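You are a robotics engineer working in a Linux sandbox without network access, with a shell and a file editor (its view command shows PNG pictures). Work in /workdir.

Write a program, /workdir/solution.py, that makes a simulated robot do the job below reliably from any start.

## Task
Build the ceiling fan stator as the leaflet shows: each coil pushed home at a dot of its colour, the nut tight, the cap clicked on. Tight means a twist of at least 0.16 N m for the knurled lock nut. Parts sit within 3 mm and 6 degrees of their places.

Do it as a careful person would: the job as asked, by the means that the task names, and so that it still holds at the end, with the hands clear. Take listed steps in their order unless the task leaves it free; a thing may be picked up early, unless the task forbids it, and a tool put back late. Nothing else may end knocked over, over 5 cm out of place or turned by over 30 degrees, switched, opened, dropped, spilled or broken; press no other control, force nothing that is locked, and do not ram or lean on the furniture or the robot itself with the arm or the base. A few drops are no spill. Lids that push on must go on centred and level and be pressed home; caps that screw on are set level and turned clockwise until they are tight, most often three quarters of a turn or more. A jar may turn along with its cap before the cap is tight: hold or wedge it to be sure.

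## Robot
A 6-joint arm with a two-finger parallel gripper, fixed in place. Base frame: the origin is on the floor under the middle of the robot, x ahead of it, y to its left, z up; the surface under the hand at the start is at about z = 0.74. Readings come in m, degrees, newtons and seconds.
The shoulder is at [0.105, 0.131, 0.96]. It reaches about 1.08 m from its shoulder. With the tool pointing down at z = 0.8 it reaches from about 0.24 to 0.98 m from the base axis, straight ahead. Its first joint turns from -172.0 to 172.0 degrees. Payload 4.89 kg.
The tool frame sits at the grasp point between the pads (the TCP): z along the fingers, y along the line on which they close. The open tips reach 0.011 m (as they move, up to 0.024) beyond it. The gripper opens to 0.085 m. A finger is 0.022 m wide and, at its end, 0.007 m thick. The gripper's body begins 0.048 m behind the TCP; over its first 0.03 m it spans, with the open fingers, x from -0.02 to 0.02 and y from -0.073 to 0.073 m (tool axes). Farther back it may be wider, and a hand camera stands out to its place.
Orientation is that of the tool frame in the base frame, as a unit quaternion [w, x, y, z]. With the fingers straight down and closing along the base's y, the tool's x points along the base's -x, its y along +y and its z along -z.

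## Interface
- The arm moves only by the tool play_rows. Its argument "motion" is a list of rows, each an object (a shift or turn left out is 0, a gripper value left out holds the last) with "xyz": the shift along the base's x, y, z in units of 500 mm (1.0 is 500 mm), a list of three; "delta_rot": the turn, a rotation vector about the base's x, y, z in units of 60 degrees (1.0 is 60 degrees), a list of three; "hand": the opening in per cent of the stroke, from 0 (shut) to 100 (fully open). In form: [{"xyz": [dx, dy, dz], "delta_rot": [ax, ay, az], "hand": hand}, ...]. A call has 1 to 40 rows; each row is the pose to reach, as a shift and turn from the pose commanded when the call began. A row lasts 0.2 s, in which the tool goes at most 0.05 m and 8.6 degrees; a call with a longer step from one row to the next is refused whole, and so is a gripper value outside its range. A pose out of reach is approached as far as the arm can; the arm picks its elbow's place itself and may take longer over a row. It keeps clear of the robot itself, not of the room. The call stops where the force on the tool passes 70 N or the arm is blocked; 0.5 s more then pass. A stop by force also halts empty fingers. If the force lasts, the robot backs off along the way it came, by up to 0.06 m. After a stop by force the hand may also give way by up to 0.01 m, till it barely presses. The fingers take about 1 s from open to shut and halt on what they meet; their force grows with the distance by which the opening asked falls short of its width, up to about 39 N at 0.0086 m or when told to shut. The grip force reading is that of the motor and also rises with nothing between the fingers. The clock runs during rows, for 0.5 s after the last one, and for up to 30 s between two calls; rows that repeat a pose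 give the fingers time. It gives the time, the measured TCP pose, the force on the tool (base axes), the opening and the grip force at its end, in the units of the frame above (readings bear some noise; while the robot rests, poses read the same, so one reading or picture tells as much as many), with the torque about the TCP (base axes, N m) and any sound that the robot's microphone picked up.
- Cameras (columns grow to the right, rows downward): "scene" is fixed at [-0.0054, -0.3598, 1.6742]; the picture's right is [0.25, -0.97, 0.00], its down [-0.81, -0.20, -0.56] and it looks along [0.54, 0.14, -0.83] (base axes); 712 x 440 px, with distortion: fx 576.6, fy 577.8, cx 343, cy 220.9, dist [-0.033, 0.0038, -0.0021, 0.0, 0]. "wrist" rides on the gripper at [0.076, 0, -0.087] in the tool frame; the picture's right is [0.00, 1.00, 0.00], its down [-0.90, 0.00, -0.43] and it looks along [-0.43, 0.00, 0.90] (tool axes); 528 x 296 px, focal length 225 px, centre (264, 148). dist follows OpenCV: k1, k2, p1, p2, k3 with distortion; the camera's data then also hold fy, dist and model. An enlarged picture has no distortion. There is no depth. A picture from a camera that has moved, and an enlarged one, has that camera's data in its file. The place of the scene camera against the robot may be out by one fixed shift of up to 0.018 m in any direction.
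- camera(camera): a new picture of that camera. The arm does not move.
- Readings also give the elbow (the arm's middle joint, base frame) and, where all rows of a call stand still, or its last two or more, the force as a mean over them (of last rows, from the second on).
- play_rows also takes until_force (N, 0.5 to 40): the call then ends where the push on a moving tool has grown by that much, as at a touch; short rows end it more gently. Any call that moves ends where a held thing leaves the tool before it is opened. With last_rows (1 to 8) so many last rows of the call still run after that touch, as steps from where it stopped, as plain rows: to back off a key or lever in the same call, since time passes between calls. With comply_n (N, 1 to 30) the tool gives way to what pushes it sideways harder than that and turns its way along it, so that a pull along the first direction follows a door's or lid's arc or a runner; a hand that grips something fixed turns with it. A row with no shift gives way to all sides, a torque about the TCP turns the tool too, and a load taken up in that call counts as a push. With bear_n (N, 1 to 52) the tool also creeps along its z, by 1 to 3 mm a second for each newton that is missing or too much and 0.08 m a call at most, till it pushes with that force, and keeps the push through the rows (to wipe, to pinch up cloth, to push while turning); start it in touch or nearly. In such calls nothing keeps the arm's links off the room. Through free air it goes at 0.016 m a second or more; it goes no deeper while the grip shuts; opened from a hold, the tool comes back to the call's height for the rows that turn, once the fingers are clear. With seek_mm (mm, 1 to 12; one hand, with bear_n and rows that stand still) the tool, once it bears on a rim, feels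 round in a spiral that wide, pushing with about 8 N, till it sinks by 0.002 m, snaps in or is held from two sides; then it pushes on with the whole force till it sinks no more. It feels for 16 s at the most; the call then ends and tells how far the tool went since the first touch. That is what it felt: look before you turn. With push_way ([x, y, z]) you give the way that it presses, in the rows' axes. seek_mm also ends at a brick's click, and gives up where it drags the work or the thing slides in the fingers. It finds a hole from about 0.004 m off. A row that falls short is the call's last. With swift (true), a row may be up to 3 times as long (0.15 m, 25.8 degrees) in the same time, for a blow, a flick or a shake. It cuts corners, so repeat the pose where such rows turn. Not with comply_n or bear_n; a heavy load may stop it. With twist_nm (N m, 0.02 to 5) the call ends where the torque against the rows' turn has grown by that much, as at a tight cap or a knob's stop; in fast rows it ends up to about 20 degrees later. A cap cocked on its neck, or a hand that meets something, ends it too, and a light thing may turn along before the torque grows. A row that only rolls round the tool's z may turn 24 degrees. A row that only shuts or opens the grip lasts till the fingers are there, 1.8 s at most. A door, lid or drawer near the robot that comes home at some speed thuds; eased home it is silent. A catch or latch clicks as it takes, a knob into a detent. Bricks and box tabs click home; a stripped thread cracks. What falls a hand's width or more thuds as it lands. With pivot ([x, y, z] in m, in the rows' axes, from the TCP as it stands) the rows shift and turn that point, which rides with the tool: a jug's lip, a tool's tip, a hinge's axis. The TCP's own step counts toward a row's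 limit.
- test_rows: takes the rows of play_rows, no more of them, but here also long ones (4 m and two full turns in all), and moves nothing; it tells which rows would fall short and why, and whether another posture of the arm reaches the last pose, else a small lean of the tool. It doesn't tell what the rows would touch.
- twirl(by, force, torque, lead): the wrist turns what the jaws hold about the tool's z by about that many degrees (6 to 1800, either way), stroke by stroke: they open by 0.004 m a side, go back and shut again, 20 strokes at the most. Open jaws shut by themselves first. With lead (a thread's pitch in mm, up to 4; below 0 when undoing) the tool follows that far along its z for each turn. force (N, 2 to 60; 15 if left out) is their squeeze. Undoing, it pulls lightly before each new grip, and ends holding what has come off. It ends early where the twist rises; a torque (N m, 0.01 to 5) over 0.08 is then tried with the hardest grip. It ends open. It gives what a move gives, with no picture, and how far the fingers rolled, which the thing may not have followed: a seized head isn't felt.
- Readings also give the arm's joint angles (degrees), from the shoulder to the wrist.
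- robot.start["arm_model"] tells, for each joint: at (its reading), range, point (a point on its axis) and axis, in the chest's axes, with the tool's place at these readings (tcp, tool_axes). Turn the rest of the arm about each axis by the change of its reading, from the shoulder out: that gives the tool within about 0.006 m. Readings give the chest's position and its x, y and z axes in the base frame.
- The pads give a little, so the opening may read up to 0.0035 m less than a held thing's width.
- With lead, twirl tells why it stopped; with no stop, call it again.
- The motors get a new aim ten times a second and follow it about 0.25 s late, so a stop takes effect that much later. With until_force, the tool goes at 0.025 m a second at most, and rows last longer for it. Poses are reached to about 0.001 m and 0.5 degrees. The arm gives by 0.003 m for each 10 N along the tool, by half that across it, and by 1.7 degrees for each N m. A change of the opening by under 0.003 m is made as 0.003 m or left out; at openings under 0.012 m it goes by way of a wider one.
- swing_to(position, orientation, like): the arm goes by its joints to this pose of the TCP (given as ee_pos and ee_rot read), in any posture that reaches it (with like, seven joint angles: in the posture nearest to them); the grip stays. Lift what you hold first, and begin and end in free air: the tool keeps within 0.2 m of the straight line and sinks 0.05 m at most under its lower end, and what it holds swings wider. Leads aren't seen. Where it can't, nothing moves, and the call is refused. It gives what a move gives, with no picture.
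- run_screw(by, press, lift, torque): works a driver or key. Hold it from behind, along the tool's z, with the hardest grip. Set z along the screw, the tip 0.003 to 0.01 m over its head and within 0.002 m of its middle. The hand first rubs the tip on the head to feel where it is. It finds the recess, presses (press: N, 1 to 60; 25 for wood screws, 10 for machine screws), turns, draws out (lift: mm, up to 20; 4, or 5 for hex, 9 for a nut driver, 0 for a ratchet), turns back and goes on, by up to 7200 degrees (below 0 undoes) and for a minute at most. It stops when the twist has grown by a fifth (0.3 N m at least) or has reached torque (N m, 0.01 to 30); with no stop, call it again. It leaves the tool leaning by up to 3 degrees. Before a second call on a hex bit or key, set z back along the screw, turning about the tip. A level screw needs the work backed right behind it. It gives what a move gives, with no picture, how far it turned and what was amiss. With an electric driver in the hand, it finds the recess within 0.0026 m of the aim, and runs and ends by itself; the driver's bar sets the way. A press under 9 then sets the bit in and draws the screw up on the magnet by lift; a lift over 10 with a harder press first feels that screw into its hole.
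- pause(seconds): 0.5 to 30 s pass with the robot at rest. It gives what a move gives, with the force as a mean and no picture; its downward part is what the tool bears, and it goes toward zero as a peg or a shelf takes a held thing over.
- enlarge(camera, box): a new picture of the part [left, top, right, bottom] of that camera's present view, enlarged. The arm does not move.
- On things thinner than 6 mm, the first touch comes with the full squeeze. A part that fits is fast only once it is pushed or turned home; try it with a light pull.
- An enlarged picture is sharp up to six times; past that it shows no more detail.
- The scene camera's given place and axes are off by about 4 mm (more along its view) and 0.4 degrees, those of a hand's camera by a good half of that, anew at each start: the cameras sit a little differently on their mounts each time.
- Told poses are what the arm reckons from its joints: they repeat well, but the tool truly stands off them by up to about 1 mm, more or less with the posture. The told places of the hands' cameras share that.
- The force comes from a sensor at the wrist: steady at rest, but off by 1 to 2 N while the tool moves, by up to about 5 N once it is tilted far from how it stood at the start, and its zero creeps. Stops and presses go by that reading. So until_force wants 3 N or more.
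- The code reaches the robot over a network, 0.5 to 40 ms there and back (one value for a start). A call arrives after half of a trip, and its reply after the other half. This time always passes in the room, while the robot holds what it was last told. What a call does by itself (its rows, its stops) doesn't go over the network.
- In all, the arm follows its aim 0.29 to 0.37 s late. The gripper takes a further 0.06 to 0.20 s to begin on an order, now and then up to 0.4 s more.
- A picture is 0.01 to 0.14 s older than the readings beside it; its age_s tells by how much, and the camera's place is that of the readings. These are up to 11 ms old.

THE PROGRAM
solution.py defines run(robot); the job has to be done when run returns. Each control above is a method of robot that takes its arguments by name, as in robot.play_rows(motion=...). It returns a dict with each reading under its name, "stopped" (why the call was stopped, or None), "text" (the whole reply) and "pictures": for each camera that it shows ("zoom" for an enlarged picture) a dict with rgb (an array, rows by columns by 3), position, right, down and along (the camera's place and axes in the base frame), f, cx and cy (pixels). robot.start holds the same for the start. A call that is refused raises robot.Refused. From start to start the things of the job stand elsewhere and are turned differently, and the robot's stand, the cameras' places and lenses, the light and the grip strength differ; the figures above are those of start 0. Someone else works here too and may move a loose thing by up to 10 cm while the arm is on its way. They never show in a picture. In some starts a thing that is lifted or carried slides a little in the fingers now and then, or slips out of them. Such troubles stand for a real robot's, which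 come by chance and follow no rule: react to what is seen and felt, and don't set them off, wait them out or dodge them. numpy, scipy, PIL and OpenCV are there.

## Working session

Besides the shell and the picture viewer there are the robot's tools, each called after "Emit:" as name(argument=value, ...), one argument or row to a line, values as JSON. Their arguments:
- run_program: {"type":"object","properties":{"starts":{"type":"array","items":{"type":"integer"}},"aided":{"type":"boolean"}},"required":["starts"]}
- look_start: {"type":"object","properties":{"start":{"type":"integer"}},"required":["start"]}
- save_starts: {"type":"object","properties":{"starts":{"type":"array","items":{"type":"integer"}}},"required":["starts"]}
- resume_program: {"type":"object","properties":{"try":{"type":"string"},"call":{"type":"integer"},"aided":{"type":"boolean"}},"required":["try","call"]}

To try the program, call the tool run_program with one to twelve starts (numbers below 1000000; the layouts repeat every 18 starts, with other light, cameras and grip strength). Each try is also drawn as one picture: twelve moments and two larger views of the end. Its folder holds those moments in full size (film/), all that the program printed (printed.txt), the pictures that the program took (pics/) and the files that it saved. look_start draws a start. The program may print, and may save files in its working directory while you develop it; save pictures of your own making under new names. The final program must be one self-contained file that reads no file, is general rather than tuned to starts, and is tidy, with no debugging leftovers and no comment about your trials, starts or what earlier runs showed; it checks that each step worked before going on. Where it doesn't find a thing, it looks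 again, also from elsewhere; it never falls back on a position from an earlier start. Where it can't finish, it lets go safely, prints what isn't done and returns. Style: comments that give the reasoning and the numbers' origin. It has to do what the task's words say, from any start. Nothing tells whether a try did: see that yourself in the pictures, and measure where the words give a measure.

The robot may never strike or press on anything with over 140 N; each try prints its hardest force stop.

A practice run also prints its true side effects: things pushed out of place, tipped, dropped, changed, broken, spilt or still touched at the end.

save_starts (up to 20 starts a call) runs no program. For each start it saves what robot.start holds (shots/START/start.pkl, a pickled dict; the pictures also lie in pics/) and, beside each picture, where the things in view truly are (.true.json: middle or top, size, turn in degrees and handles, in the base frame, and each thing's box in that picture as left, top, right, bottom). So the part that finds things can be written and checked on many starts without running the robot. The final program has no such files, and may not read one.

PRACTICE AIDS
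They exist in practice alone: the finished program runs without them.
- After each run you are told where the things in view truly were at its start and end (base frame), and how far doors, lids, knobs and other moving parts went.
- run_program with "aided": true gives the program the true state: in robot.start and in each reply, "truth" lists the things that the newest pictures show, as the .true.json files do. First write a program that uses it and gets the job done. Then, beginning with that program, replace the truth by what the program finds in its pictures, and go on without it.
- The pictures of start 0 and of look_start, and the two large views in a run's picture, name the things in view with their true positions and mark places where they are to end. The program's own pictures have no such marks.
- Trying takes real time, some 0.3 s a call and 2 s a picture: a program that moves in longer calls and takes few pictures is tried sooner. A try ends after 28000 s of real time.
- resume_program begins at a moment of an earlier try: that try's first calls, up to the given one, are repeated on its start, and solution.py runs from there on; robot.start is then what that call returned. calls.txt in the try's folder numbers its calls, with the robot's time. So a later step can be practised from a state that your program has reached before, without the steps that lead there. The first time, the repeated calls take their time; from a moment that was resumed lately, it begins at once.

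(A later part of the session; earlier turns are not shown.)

```bash
cd /workdir && cat src/34_parts.py
```

```text
# ---------------------------------------------------------------- how the parts look
# Each material as measured on close pictures, in one or two shades: the colour, the spread of the
# two tints of colour_features(), and how dark and bright the light makes it.
MATERIALS = {
    "red": [((168, 42, 27), (0.06, 0.035), (0.25, 1.2))],
    "yellow": [((184, 138, 19), (0.035, 0.045), (0.22, 1.3))],
    "blue": [((40, 67, 105), (0.05, 0.035), (0.25, 1.35)),
             ((85, 72, 80), (0.05, 0.035), (0.25, 1.35))],      # a flange's thin edge, blurred into the copper
    "copper": [((159, 76, 23), (0.07, 0.035), (0.3, 1.5)),
               ((229, 166, 114), (0.05, 0.035), (0.95, 1.2))],  # its gloss
    "white": [((185, 165, 124), (0.02, 0.02), (0.7, 1.25))],
    "brass": [((116, 79, 24), (0.03, 0.03), (0.45, 1.6))],
    "shade": [((32, 21, 8), (0.06, 0.06), (0.3, 1.6))],
    "steel": [((115, 102, 75), (0.025, 0.025), (0.8, 2.3))],
    "seal": [((55, 47, 35), (0.02, 0.025), (0.7, 3.0))],
    "grey": [((57, 48, 34), (0.02, 0.025), (0.55, 1.3))],
    "fibre": [((143, 54, 29), (0.04, 0.025), (0.6, 1.2))],
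    "black": [((36, 32, 26), (0.025, 0.03), (0.5, 1.4)),
              ((21, 15, 9), (0.025, 0.03), (0.7, 1.5))],        # its sides, lit by the wood
    "bore": [((12, 10, 8), (0.04, 0.04), (0.15, 2.2))],
}


def colour_features(rgb):
    """Red over green, green over blue and log brightness. The 15 calms the noise in the dark."""
    r, g, b = np.moveaxis(rgb, -1, 0)
    total = r + g + b + 15
    return np.stack([(r - g) / total, (g - b) / total, np.log(total / (BOARD_RGB.sum() + 15))], -1)


class View(Picture):
    """A hand camera picture that tells for each pixel how much it speaks for a material."""

    def __init__(self, data, mount, board, wood, parts):
        super().__init__(data, mount)
        smooth = cv2.GaussianBlur(self.rgb.astype(np.float32), (0, 0), 0.8)
        # Exposure and cast change from picture to picture: the bare board serves as grey card.
        grid = board.grid(0.003)
        seen = self.sample(smooth, grid)[self.shows(grid, 1)]
        tint = colour_features(seen * (BOARD_RGB / wood)) - colour_features(BOARD_RGB)
        bare = seen[(np.abs(tint) < (0.035, 0.035, 0.7)).all(-1)]
        self.wood = np.median(bare, axis=0) if len(bare) > 20 else wood
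        self.features = colour_features(smooth * (BOARD_RGB / self.wood)).astype(np.float32)
        # The picture's histogram tells how common each colour is anyway. Known parts are left out, and
        # what lies far from the board counts little, or a grey floor would hide the steel.
        pixels = np.dstack(np.meshgrid(*map(np.arange, self.rgb.shape[1::-1])))
        weight = np.interp(board.inside_by(self.on_level(pixels, board.top)), (-0.05, -0.025), (0.1, 1.0))
        for part in parts:
            weight *= self.gap_to(part.kind, part.pose) > 0.003
        size = np.array([0.02, 0.02, 0.15])
        cells = np.clip((self.features + (0.4, 0.4, 3.3)) / size, 0, (59, 49, 31)).astype(int)
        cells = np.ravel_multi_index(np.moveaxis(cells, -1, 0), (60, 50, 32))
        counts = np.bincount(cells.ravel(), weight.ravel(), 60 * 50 * 32).reshape(60, 50, 32) / (weight.sum() + 1)
        self.common = np.log(ndimage.gaussian_filter(counts, 0.8) / size.prod() + 1.0).ravel()[cells]
        self.maps = {}

    def gap_to(self, kind, pose):
        """Per pixel: how far it lies outside the outline of a part at this pose, in metres."""
        outside = np.ones(self.rgb.shape[:2], np.uint8)
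        pixels = self.project(pose.to_world(kind.samples[2.0][:, :3])).clip(-5000, 5000)
        cv2.fillConvexPoly(outside, cv2.convexHull(np.rint(pixels).astype(np.int32)), 0)
        if outside.all():
            return outside * np.inf
        return cv2.distanceTransform(outside, cv2.DIST_L2, 3) * self.pose.to_local(pose.p)[2] / self.f[0]

    def evidence(self, material):
        """Per pixel, from -1 to 1: is this colour likelier on the material than anywhere else?"""
        if material not in self.maps:
            own = -np.inf
            for rgb, tints, gains in MATERIALS[material]:
                limits = colour_features(np.outer(gains, rgb))[:, 2]
                # The shade of the material that is as bright as the pixel, as far as there is one.
                gain = (np.exp(self.features[..., 2].clip(*limits)) * (BOARD_RGB.sum() + 15) - 15) / sum(rgb)
                misses = (self.features - colour_features(gain[..., None] * rgb)) / (*tints, 0.15)
                volume = 2 * np.pi * np.prod(tints) * (np.ptp(limits) + 0.38)   # of that Gaussian tube
                own = np.maximum(own, -0.5 * (misses ** 2).sum(-1) - np.log(volume))
            self.maps[material] = np.tanh((own - self.common) / 2).astype(np.float32)
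        return self.maps[material]

    def stack(self, materials, blur):
        """The evidence maps one under the other, blurred by that many pixels."""
        key = (materials, round(blur * 2) / 2)
        if key not in self.maps:
            self.maps[key] = np.vstack([cv2.GaussianBlur(self.evidence(m), (0, 0), max(key[1], 0.5))
                                        for m in materials])
        return self.maps[key]


def cell_middles(a, b, step):
    count = max(1, int(round(abs(b - a) / step)))
    return a + (b - a) * (np.arange(count) + 0.5) / count, abs(b - a) / count


def coil_surface(colour, step):
    """Patches (points, normal, area of each point, material) in mm. The hole runs along x through
    two 22 x 28 flanges; the winding between them stands back by 1 mm."""
    octant = [(0, 11, (6.3, 11), (0, 14), colour), (0, 11, (0, 6.3), (7.3, 14), colour),
              (1, 11, (9, 11), (0, 14), colour), (2, 14, (9, 11), (0, 11), colour),
              (1, 10, (0, 9), (0, 13), "copper"), (2, 13, (0, 9), (0, 10), "copper")]
    for axis, depth, span_a, span_b, material in octant:
        (a, da), (b, db) = cell_middles(*span_a, step), cell_middles(*span_b, step)
        points = np.insert(np.array(list(product(a, b)), float), axis, depth, axis=1)
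        for signs in product((1, -1), repeat=3):
            yield points * signs, np.eye(3)[axis] * signs, da * db, material


def turned_surface(profile, step):
    """The same for a profile of (r, z) to (r, z) strokes, drawn with the outside on their left."""
    for r0, z0, r1, z1, material in profile:
        length = np.hypot(r1 - r0, z1 - z0)
        places, width = cell_middles(0, length, step)
        for s in places / length:
            r, z = r0 + (r1 - r0) * s, z0 + (z1 - z0) * s
            angles, arc = cell_middles(0, 2 * np.pi, step / r)
            out = np.column_stack([np.cos(angles), np.sin(angles), np.zeros_like(angles)])
            yield out * r + UP * z, (out * (z0 - z1) + UP * (r1 - r0)) / length, width * arc * r, material


class Kind:
    """A kind of part: its size, how its surface looks and the ways it can lie."""

    def __init__(self, name, size, surface, is_round, tops=(UP, -UP)):
        self.name, self.is_round = name, is_round
        self.tops = tops   # the directions in its own frame of which one has to point up on the stator
        self.half = np.array(size) / 2000
        self.materials = tuple(dict.fromkeys(patch[3] for patch in surface(3.0)))
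        self.samples = {}
        for step in (3.5, 2.0, 1.0):
            patches = [np.column_stack([p / 1000, np.broadcast_to(n, p.shape),
                                        np.tile([a, self.materials.index(m)], (len(p), 1))])
                       for p, n, a, m in surface(step)]
            self.samples[step] = np.vstack(patches).astype(np.float32)
        if is_round:
            angles = [(0, 0, 0), (0, 180, 0), *product(range(0, 360, 20), (25, 50, 70, 90), (0,))]
        else:
            angles = list(product(range(0, 180, 15), range(-60, 91, 30), range(0, 180, 30)))
        self.attitudes = Rotation.from_euler("ZYX", angles, degrees=True).as_matrix()

    @classmethod
    def coil(cls, colour):
        return cls(colour + " coil", (22, 22, 28), lambda step: coil_surface(colour, step), False)

    @classmethod
    def ring(cls, name, diameter, height, side, face):
        """A part that looks alike from both ends; `face` lists (outer r, inner r, material).
        A side that mirrors its surroundings has no material."""
        r, z = diameter / 2, height / 2
        profile = [stroke for a, b, m in face for stroke in ((b, z, a, z, m), (a, -z, b, -z, m))]
        profile += [(r, z, r, -z, side)] if side else []
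        return cls(name, (diameter, diameter, height), lambda step: turned_surface(profile, step), True)

    def depth_below(self, R):
        """How far the lowest point lies under the middle at orientations R."""
        up = np.abs(R[..., 2, :])
        if self.is_round:
            return self.half[0] * np.hypot(up[..., 0], up[..., 1]) + self.half[2] * up[..., 2]
        return up @ self.half

    def outside_by(self, pose, points):
        """About how far points lie outside the part's hull."""
        local = np.abs(pose.to_local(points))
        if self.is_round:
            local[:, 0] = local[:, 1] = np.hypot(local[:, 0], local[:, 1])
        return (local - self.half).max(-1)


COILS = {colour: Kind.coil(colour) for colour in ("red", "yellow", "blue")}
CUP = Kind.ring("joint cup", 56, 11, "white", [(28, 12, "white")])
SPACER = Kind.ring("spacer", 23, 20, "brass", [(11.5, 7.5, "brass"), (7.5, 0, "shade")])
BEARING = Kind.ring("bearing", 35, 11, None, [(17.5, 14.5, "steel"), (14.5, 10.7, "seal"), (10.7, 7.7, "steel")])
WASHER = Kind.ring("washer", 28, 2, "fibre", [(14, 8.4, "fibre")])
NUT = Kind.ring("nut", 34, 12, None, [(16.4, 8.6, "grey")])
CAP_PROFILE = [(0, 8.9, 6.7, 8.9, "black"), (6.7, 8.9, 10.3, 4.4, "black"), (10.3, 4.4, 10.3, -8.9, "black"),
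               (10.3, -8.9, 6.5, -8.9, "black"), (6.5, -8.9, 0, -8.9, "bore")]
CAP = Kind("cap", (21, 21, 18), lambda step: turned_surface(CAP_PROFILE, step), True, tops=[UP])
PEG_HEIGHT = 0.010   # the washer waits on a stepped peg
KINDS = [*COILS.values(), CUP, SPACER, BEARING, WASHER, NUT, CAP]


# ---------------------------------------------------------------- fitting parts to pictures
def match(kind, views, p, R, step):
    """For poses (p, R), by material: the evidence summed over what the part would cover, and that area.

    The sum is largest where the model covers all pixels of its materials and no others."""
    samples = kind.samples[step]
    points, normals, areas, material = samples[:, :3].T, samples[:, 3:6].T, samples[:, 6], samples[:, 7]
    by_material = np.eye(len(kind.materials), dtype=np.float32)[material.astype(int)]
    total, covered = 0.0, 0.0
    for view in views:
        rows, cols = view.rgb.shape[:2]
        Rc, pc = (view.pose.R.T @ R).astype(np.float32), view.pose.to_local(p).astype(np.float32)
        x, y, z = (Rc[:, i] @ points + pc[:, i:i + 1] for i in range(3))
        facing = -np.einsum("kij,ki->kj", Rc, pc) @ normals - (points * normals).sum(0)
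        pixels = np.maximum(facing, 0) * areas / (z * z * z)
        (fx, fy), (cx, cy) = view.f.tolist(), view.centre.tolist()
        u, v = x / z * fx + cx, y / z * fy + cy
        u[(v < 0) | (v > rows - 1)] = -2
        maps = view.stack(kind.materials, 0.35 * step / 1000 * fx / float(np.median(pc[:, 2])))
        total += (cv2.remap(maps, u, v + material * rows, cv2.INTER_LINEAR) * pixels) @ by_material
        covered += pixels @ by_material
    return total, covered


def refine(kind, views, pose, freedom, step, floor=None):
    """Climb to the best match. Each row of `freedom` is a way to vary the pose (shift and rotation
    vector, base axes) and gives the first search width. With `floor` the part's lowest point stays
    at that height. Returns (summed evidence, pose)."""
    rng = np.random.default_rng(0)
    freedom = np.array(freedom, float)
    count = 16 * len(freedom)
    mean, spread = np.zeros(len(freedom)), np.eye(len(freedom))

    def poses(x):
        change = x @ freedom
        p, R = pose.p + change[:, :3], Rotation.from_rotvec(change[:, 3:]).as_matrix() @ pose.R
        if floor is not None:
            p[:, 2] = floor + kind.depth_below(R)
        return p, R

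    for _ in range(6 + len(freedom)):
        offsets = rng.standard_normal((count // 2, len(freedom))) @ np.linalg.cholesky(spread).T
        tries = mean + np.vstack([offsets, -offsets])
        best = tries[np.argsort(-match(kind, views, *poses(tries), step)[0].sum(1))[:count // 6]]
        spread = 0.2 * spread + 0.8 * (best - mean).T @ (best - mean) / len(best)
        mean = best.mean(0)
    p, R = poses(mean[None])
    return match(kind, views, p, R, step)[0].sum(), Pose(p[0], R[0])


def ways(shifts, by, axes=(), degrees=0.0):
    """Rows for refine(): shifts of `by` along some vectors, turns of `degrees` about others."""
    return ([np.r_[np.multiply(s, by), 0, 0, 0] for s in shifts]
            + [np.r_[0, 0, 0, np.multiply(a, np.radians(degrees))] for a in axes])


def quality_of(kind, views, pose):
    """Up to 1: the mean evidence over what a part at this pose would cover."""
    evidence, covered = (sums[0] for sums in match(kind, views, pose.p[None], pose.R[None], 1.0))
    # A thin part seen edge on would fit any scrap of its colour, so it has to fill its full face.
    face = sum(np.pi * kind.half[0] ** 2 * 1e6 / view.pose.to_local(pose.p)[2] ** 2 for view in views)
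    quality = evidence.sum() / max(covered.sum(), 0.6 * face)
    # A patch of something larger, such as paper or a finger, has the same colour all round it.
    for view in views:
        gap = view.gap_to(kind, pose)
        band = (gap > 0.002) & (gap < 0.006)
        alike = np.mean(view.evidence(kind.materials[0])[band] > 0) if band.any() else 1.0
        quality -= 2 * max(0.0, alike - 0.1) / len(views)
    return float(quality)


class Part:
    """A part as seen. `resting` tells that it lies flat on a known level."""

    def __init__(self, kind, pose, quality, resting):
        self.kind, self.pose, self.quality, self.resting = kind, pose, quality, resting

    @property
    def upright(self):
        return self.resting and any(self.pose.R[2] @ top > 0.99 for top in self.kind.tops)

    def overlaps(self, other):
        return np.linalg.norm((self.pose.p - other.pose.p)[:2]) < 0.72 * (self.kind.half[0] + other.kind.half[0])


def laid_flat(kind, R):
    """The orientations near R in which the part can lie on a level surface."""
    ups = (R[:, 2], frame_on(R[:, 2], UP + 1e-6)[:, 0]) if kind.is_round else R.T
    ups = [up * np.sign(up[2]) for up in ups if abs(up[2]) > 0.55]
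    return [Rotation.align_vectors([UP], [up])[0].as_matrix() @ R for up in ups]


def look_alikes(kind, R):
    """A coil that is rolled by a quarter turn about its hole looks much the same."""
    return [R] if kind.is_round else [R, R @ turn((1, 0, 0), 90)]


def unlikely(kind, pose, board):
    """0 to 0.5: how far a pose would have the part float beside the board or sink into it."""
    points = pose.to_world(kind.samples[3.5][:, :3])
    if points[:, 2].min() > board.top - 0.003:
        fault = -board.inside_by(pose.p)
    else:
        fault = np.minimum(board.inside_by(points), board.top - points[:, 2]).max()
    return float(np.clip((fault - 0.002) / 0.01, 0, 0.5))


def fit_part(kind, views, guess, board, close):
    """The part whose middle is within some 12 mm of `guess`, a point on its ground. Only `close`
    pictures from well apart can tell the height of a part that lies on something unknown."""
    level_ways, step = np.eye(3)[:2], 1.0 if close else 2.0
    floors = [guess[2]]
    if abs(board.inside_by(guess)) < 0.025:
        floors = [board.top, board.top - BOARD_THICKNESS]
    if kind is WASHER:
        floors.append(board.top + PEG_HEIGHT)
    if board.from_shaft(guess) < STATOR_RADIUS:
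        floors = [board.core[2], board.core[2] + COIL_RISE]

    def turns(R):
        return R.T[:2] if kind.is_round else np.eye(3)

    shifts = np.array(list(product(range(-12, 13, 4), range(-12, 13, 4), (0,)))) / 1000
    R = np.repeat(kind.attitudes, len(shifts), axis=0)
    leaning, flat = [], []
    for floor in floors:
        p = np.r_[guess[:2], floor] + shifts + UP * kind.depth_below(kind.attitudes)[:, None, None]
        scores = match(kind, views, p.reshape(-1, 3), R, 3.5)[0].sum(1).reshape(p.shape[:2])
        starts = [Pose(p[i, scores[i].argmax()], kind.attitudes[i]) for i in np.argsort(-scores.max(1))[:4]]
        fits = [refine(kind, views, s, ways(level_ways, 0.002, turns(s.R), 10), 2.0, floor) for s in starts]
        pose = max(fits, key=first)[1]
        for R1 in look_alikes(kind, pose.R):
            leaning.append(refine(kind, views, Pose(pose.p, R1), ways(level_ways, 0.001, turns(R1), 4), step, floor))
        rests = [R1 for R0 in laid_flat(kind, pose.R) for R1 in look_alikes(kind, R0)]
        if kind is CAP and close:   # as high as wide, it has much the same outline however it lies
            rests = [R1 for R1 in kind.attitudes if not 0.01 < abs(R1[2, 2]) < 0.99]
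        for laid in rests:
            spin = [] if kind.is_round and abs(laid[2, 2]) > 0.9 else [UP]
            flat.append(refine(kind, views, Pose(pose.p, laid), ways(level_ways, 0.0015, spin, 5), step, floor))

    def likeliest(fits):
        return max(((total - abs(total) * unlikely(kind, pose, board), pose) for total, pose in fits), key=first)

    total, pose = likeliest(leaning)
    if close:
        free = refine(kind, views, pose, ways(np.diag([1, 1, 3]), 0.002, turns(pose.R), 6), step)
        total, pose = max((total, pose), (0.85 * free[0], free[1]), key=first)
    # Most parts lie flat, above all away from the board's edge. If that explains the pictures
    # nearly as well, it is the surer pose.
    flat_total, flat_pose = likeliest(flat)
    resting = bool(flat_total > total * (0.85 if board.inside_by(pose.p) > 0.02 else 0.92))
    pose = flat_pose if resting else pose
    return Part(kind, pose, quality_of(kind, views, pose), resting)


def find_blobs(kind, views, board, centre, half):
    """Points on the ground round `centre` over which all views show the kind's materials."""
    step = 0.002
    grid = level_grid(centre, half, step)
    grid[..., 2] = board.support(grid)
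    size = 0.55 * kind.half[0] / step
    blob, own = np.inf, np.inf
    for view in views:
        seen = [view.sample(view.evidence(m), grid + UP * 1.3 * kind.half[2]).clip(0) for m in kind.materials]
        some = np.max(seen, axis=0)
        blob = np.minimum(blob, cv2.GaussianBlur(some, (0, 0), size) - cv2.GaussianBlur(some, (0, 0), 2.5 * size))
        own = np.minimum(own, cv2.GaussianBlur(seen[0], (0, 0), 1.5 * size))
    peaks = (blob == ndimage.maximum_filter(blob, int(3 * size))) & (blob > 0.12) & (own > 0.02)
    return grid[peaks][np.argsort(-blob[peaks])]
```

```bash
cd /workdir && cat src/40_arm.py src/00_head.py src/32_bench.py src/90_run.py
```

```text
# ---------------------------------------------------------------- the arm
OPEN = 0.085
CAMERA_AT = np.array([0.076, 0.0, -0.087])  # in the tool frame
ROLL_LIMIT = 168.0   # the last joint turns 175 degrees either way; some is kept for corrections


def tip_reach(opening):
    """How far the finger tips stand beyond the TCP. They ride on 57.5 mm links, which gives
    the stated 11 mm when open and 24 mm when shut."""
    return np.sqrt(0.0575 ** 2 - (opening / 2 - 0.0055) ** 2) - 0.033


class Kinematics:
    """Closed-form inverse kinematics (elbow up, wrist unflipped) from robot.start["arm_model"]."""

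    def __init__(self, start):
        model = start["arm_model"]
        base, shoulder, _, elbow, wrist1, wrist2, _ = np.array(model["point"]) + start["chest position"]
        across, wrist2_axis = np.array(model["axis"])[[1, 5]]
        tcp, tool_z = np.array(model["tcp"]) + start["chest position"], np.array(model["tool_axes"])[2]
        self.base = np.array([base[0], base[1], shoulder[2]])
        self.upper_arm = np.linalg.norm(np.cross(elbow - shoulder, across))
        self.forearm = np.linalg.norm(np.cross(wrist1 - elbow, across))
        self.side = (wrist2 - base) @ across
        self.wrist = abs((tcp - wrist2) @ wrist2_axis)
        self.hand = (tcp - wrist2) @ tool_z

    def solve(self, pose):
        """(roll of the last joint, points along the arm from hand to elbow), or None."""
        z = pose.R[:, 2]
        centre = pose.p - self.hand * z
        span = np.linalg.norm((centre - self.base)[:2])
        if span < 2 * self.side:
            return None
        ahead = level(heading_of(centre - self.base) - np.degrees(np.arcsin(self.side / span)))
        across = np.cross(UP, ahead)
        if abs(z @ across) > 0.94:   # within 20 degrees of the wrist's singular posture
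            return None
        wrist2 = centre - self.wrist * unit(np.cross(z, across))
        wrist1 = wrist2 - self.side * across
        reach = wrist1 - self.base
        length = np.linalg.norm(reach)
        # The last 8 mm of reach are left unused: the straight elbow could not correct anything.
        if not 0.25 < length < self.upper_arm + self.forearm - 0.008:
            return None
        along = (self.upper_arm ** 2 - self.forearm ** 2 + length ** 2) / (2 * length)
        lift = np.sqrt(self.upper_arm ** 2 - along ** 2)
        elbow = self.base + unit(reach) * along + np.cross(unit(reach), across) * lift
        roll = np.degrees(np.arctan2(pose.R[:, 0] @ across, pose.R[:, 1] @ across))
        return float(roll), np.array([centre, wrist2, wrist1, elbow])

    def reaches(self, pose):
        solved = self.solve(pose)
        return solved is not None and abs(solved[0]) <= ROLL_LIMIT

    def with_roll(self, p, z, roll):
        """The pose at p whose fingers point along z, with the last joint at `roll`."""
        centre = p - self.hand * z
        span = max(np.linalg.norm((centre - self.base)[:2]), self.side)
        across = level(heading_of(centre - self.base) - np.degrees(np.arcsin(self.side / span)) + 90)
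        y = unit(across - z * (z @ across))
        return Pose(p, turn(z, roll) @ np.column_stack([np.cross(y, z), y, z]))

    def roll_of(self, pose):
        rest = self.with_roll(pose.p, pose.R[:, 2], 0.0).R
        return float(np.degrees(np.arctan2(pose.R[:, 0] @ rest[:, 1], pose.R[:, 0] @ rest[:, 0])))


class Trouble(Exception):
    """A step did not go as planned; the hand is freed and the step tried again."""


class Misfit(Trouble):
    """A part did not go where it belongs; the stator is measured anew before the next try."""


class Stuck(Exception):
    """Trying again would not help."""


class Arm:
    """Absolute poses on top of play_rows, whose rows count from the commanded pose."""

    def __init__(self, robot):
        self.robot = robot
        self.kinematics = Kinematics(robot.start)
        self.reading = robot.start
        self.aim, self.aim_sure = self.pose, True
        self.grip = OPEN
        self.load_width = None   # while a part is held: the opening under which it is gone

    @property
    def pose(self):
        w, x, y, z = self.reading["ee_rot"]
        return Pose(self.reading["ee_pos"], Rotation.from_quat([x, y, z, w]).as_matrix())

    @property
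    def opening(self):
        return self.reading["opening"]

    def heard(self, sound):
        return any(line.startswith("heard") and sound in line for line in self.reading["text"].splitlines())

    def take(self, reply):
        """Note the reply of a call after which the commanded pose is only roughly known."""
        self.reading, self.aim_sure = reply, False
        self.aim = self.pose
        return reply

    def play(self, poses, grip=None, **options):
        """Run one row per pose. Returns False if the robot stopped short."""
        self.grip = self.grip if grip is None else float(np.clip(grip, 0, OPEN))
        while poses:
            # A rotation vector flips at half a turn, so a call ends before that.
            turns = [turn_between(self.aim.R, pose.R) for pose in poses[:40]]
            count = next((i for i, t in enumerate(turns) if np.linalg.norm(t) > 165), len(turns))
            rows = [{"xyz": ((pose.p - self.aim.p) / 0.5).tolist(), "delta_rot": (t / 60).tolist(),
                     "hand": 100 * self.grip / OPEN} for pose, t in zip(poses[:count], turns)]
            self.reading = self.robot.play_rows(motion=rows, **options)
            self.aim, poses = poses[count - 1], poses[count:]
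            if self.reading["stopped"] or "bear_n" in options:
                self.take(self.reading)
            if self.load_width and self.opening < self.load_width:
                self.load_width = None
                raise Trouble("the part slipped out of the fingers")
            if self.reading["stopped"]:
                return False
        return True

    def line(self, start, end, step=0.048, via=(), turning=(0, 1)):
        """Poses from start to end by way of the points `via`; the tool turns over the share
        `turning` of the way. The last joint is interpolated by its angle, so that it never takes
        the short way round through its stop."""
        za, zb = start.R[:, 2], end.R[:, 2]
        ra, rb = self.kinematics.roll_of(start), self.kinematics.roll_of(end)
        corners = np.array([start.p, *via, end.p])
        marks = np.r_[0, np.cumsum(np.linalg.norm(np.diff(corners, axis=0), axis=1) + 1e-9)]
        count = max(1, int(np.ceil(marks[-1] / step - 1e-3)))
        while True:
            shares = np.arange(1, count + 1) / count
            points = np.column_stack([np.interp(shares * marks[-1], marks, c) for c in corners.T])
            poses = [self.kinematics.with_roll(p, unit(za + (zb - za) * s), ra + (rb - ra) * s)
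                     for p, s in zip(points, np.interp(shares, turning, (0, 1)))]
            worst = max(np.linalg.norm(turn_between(a.R, b.R)) for a, b in zip([start] + poses, poses))
            if worst <= 8.2:   # a row may turn 8.6 degrees
                return poses
            count = max(count + 1, int(count * worst / 8.2))

    def follow(self, poses, grip=None):
        """Run poses through free air and come to rest. There the measured pose equals the
        commanded one, which removes what a stop by force has left unknown."""
        goal = poses[-1]
        if not self.play(poses + [goal] * 2, grip):
            # Empty fingers that slide off something count as losing it, which does no harm.
            if self.load_width or "held thing" not in self.reading["stopped"]:
                raise Trouble("the arm was " + self.reading["stopped"])
            self.go(goal, step=0.02)
        if not self.aim_sure:
            self.aim, self.aim_sure = self.pose, True
            if np.linalg.norm(self.pose.p - goal.p) > 0.0004:
                self.go(goal)

    def go(self, goal, grip=None, step=0.048):
        self.follow(self.line(self.aim, goal, step), grip)

    def feel(self, goal, force, step=0.003, creep=0.0):
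        """Go toward `goal` till the push has grown by `force`, and return whether it did. The stop
        takes effect 0.3 s late, which against a stiff thing adds 10 N for each millimetre of row,
        so the last `creep` of the way is done in rows of 1 mm."""
        way = goal.p - self.aim.p
        slow = goal.shifted(-way * min(1.0, creep / (np.linalg.norm(way) + 1e-9)))
        poses = self.line(self.aim, slow, step) + (self.line(slow, goal, 0.001) if creep else [])
        return not self.play(poses, until_force=force)

    def bear(self, force, seconds, **options):
        """Push along the fingers with this force."""
        self.play([self.aim] * round(seconds / 0.2), bear_n=force, **options)

        self.load_width = None
        self.play([self.aim], opening)
        return self.opening


"""Builds the ceiling fan stator in the leaflet's order: the red, yellow and blue coils, each pushed
home on a tooth at a dot of its colour; then, on the shaft, the joint cup (open side up), the spacer,
the bearing, the washer, the lock nut and the cap.

The ring of dots gives the stator's place and calibrates the hand camera. Loose parts are found by
fitting their shapes and colours to pictures, obstacles by stereo. Each part is looked at again just
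before it is taken, and one that does not stand upright is first stood up on the board. Seats are
checked by touch, the nut by its twist and the cap by its click.

Units are metres, degrees and newtons. The sizes of the parts and of the stator are measured from
pictures; those of the hand come from its description.
"""
from collections import deque
from itertools import product
from operator import itemgetter

import cv2
import numpy as np
from scipy import ndimage
from scipy.optimize import least_squares
from scipy.spatial import cKDTree
from scipy.spatial.transform import Rotation

# ---------------------------------------------------------------- the work board
BOARD_THICKNESS = 0.012
STATOR_RADIUS = 0.075   # to the tips of the teeth
COIL_RISE = 0.0074      # of a mounted coil's flanges over the core
BOARD_RGB = np.array([150.0, 110.0, 60.0])


class Board:
    """The board that the stator stands on: a rectangle low..high in `frame`, whose origin lies
    on the board under the shaft and whose y points to the robot's side."""

    def __init__(self, core, heading, low, high):
        self.core = core
        self.top = core[2] - CORE_HEIGHT + BOARD_THICKNESS
        self.frame = Pose([core[0], core[1], self.top], turn(UP, heading))
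        self.low, self.high = np.array(low), np.array(high)

    @classmethod
    def find(cls, picture, core, phase):
        """Fit the outline to where the light wood ends. The battens hold the stator with its
        first red dot toward one end, so only a few degrees round `phase` are tried."""
        step, best = 0.001, None
        light = np.log(picture.rgb.astype(np.float32).sum(-1) + 15)
        out, along = np.arange(0.10, 0.42, step), np.arange(-0.11, 0.11, 0.004)
        for heading in phase + 180 * (level(phase + 90) @ core > 0) + np.arange(-3, 3.1, 0.25):
            origin = cls(core, heading, 0, 0).frame.p
            falls = []
            for side in heading + np.array([180, 270, 0, 90]):
                strip = origin + out[:, None, None] * level(side) + along[:, None] * level(side + 90)
                fall = -ndimage.gaussian_filter1d(picture.sample(light, strip), 2, axis=0, order=1)
                fall = np.median(fall * picture.shows(strip, 5), axis=1)
                # The first strong fall is the edge; farther ones belong to the table or the leaflet.
                start = np.argmax(fall > 0.4 * fall.max())
                at = start + fall[start:start + 8].argmax()
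                falls.append((fall[at], out[at]))
            strength, reach = np.array(falls).T
            if best is None or strength.sum() > best[0]:
                best = (strength.sum(), cls(core, heading, -reach[:2], reach[2:]))
        return best[1]

    def inside_by(self, points):
        """How far points lie inside the outline (negative outside)."""
        uv = self.frame.to_local(points)[..., :2]
        return np.minimum(uv - self.low, self.high - uv).min(-1)

    def ground(self, points):
        return np.where(self.inside_by(points) > 0, self.top, self.top - BOARD_THICKNESS)

    def support(self, points):
        """What a part that falls there comes to lie on: the ground or the stator."""
        return np.where(self.from_shaft(points) < STATOR_RADIUS, self.core[2], self.ground(points))

    def from_shaft(self, points):
        return np.linalg.norm((points - self.core)[..., :2], axis=-1)

    def grid(self, step, inset=0.0):
        u, v = np.meshgrid(*[np.linspace(a + inset, b - inset, int((b - a) / step))
                             for a, b in zip(self.low, self.high)])
        return self.frame.to_world(np.dstack([u, v, np.zeros_like(u)]))


def run(robot):
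    builder = Builder(robot)
    steps = builder.steps()
    try:
        while steps:
            builder.persist(*steps[0][1:])
            steps.pop(0)
        print("The stator is built.")
    except Exception as reason:   # whatever it is, the hand must not be left holding something
        print(f"Gave up: {reason}. Not done: " + ", ".join(step[0] for step in steps))
    builder.clear_off()
```

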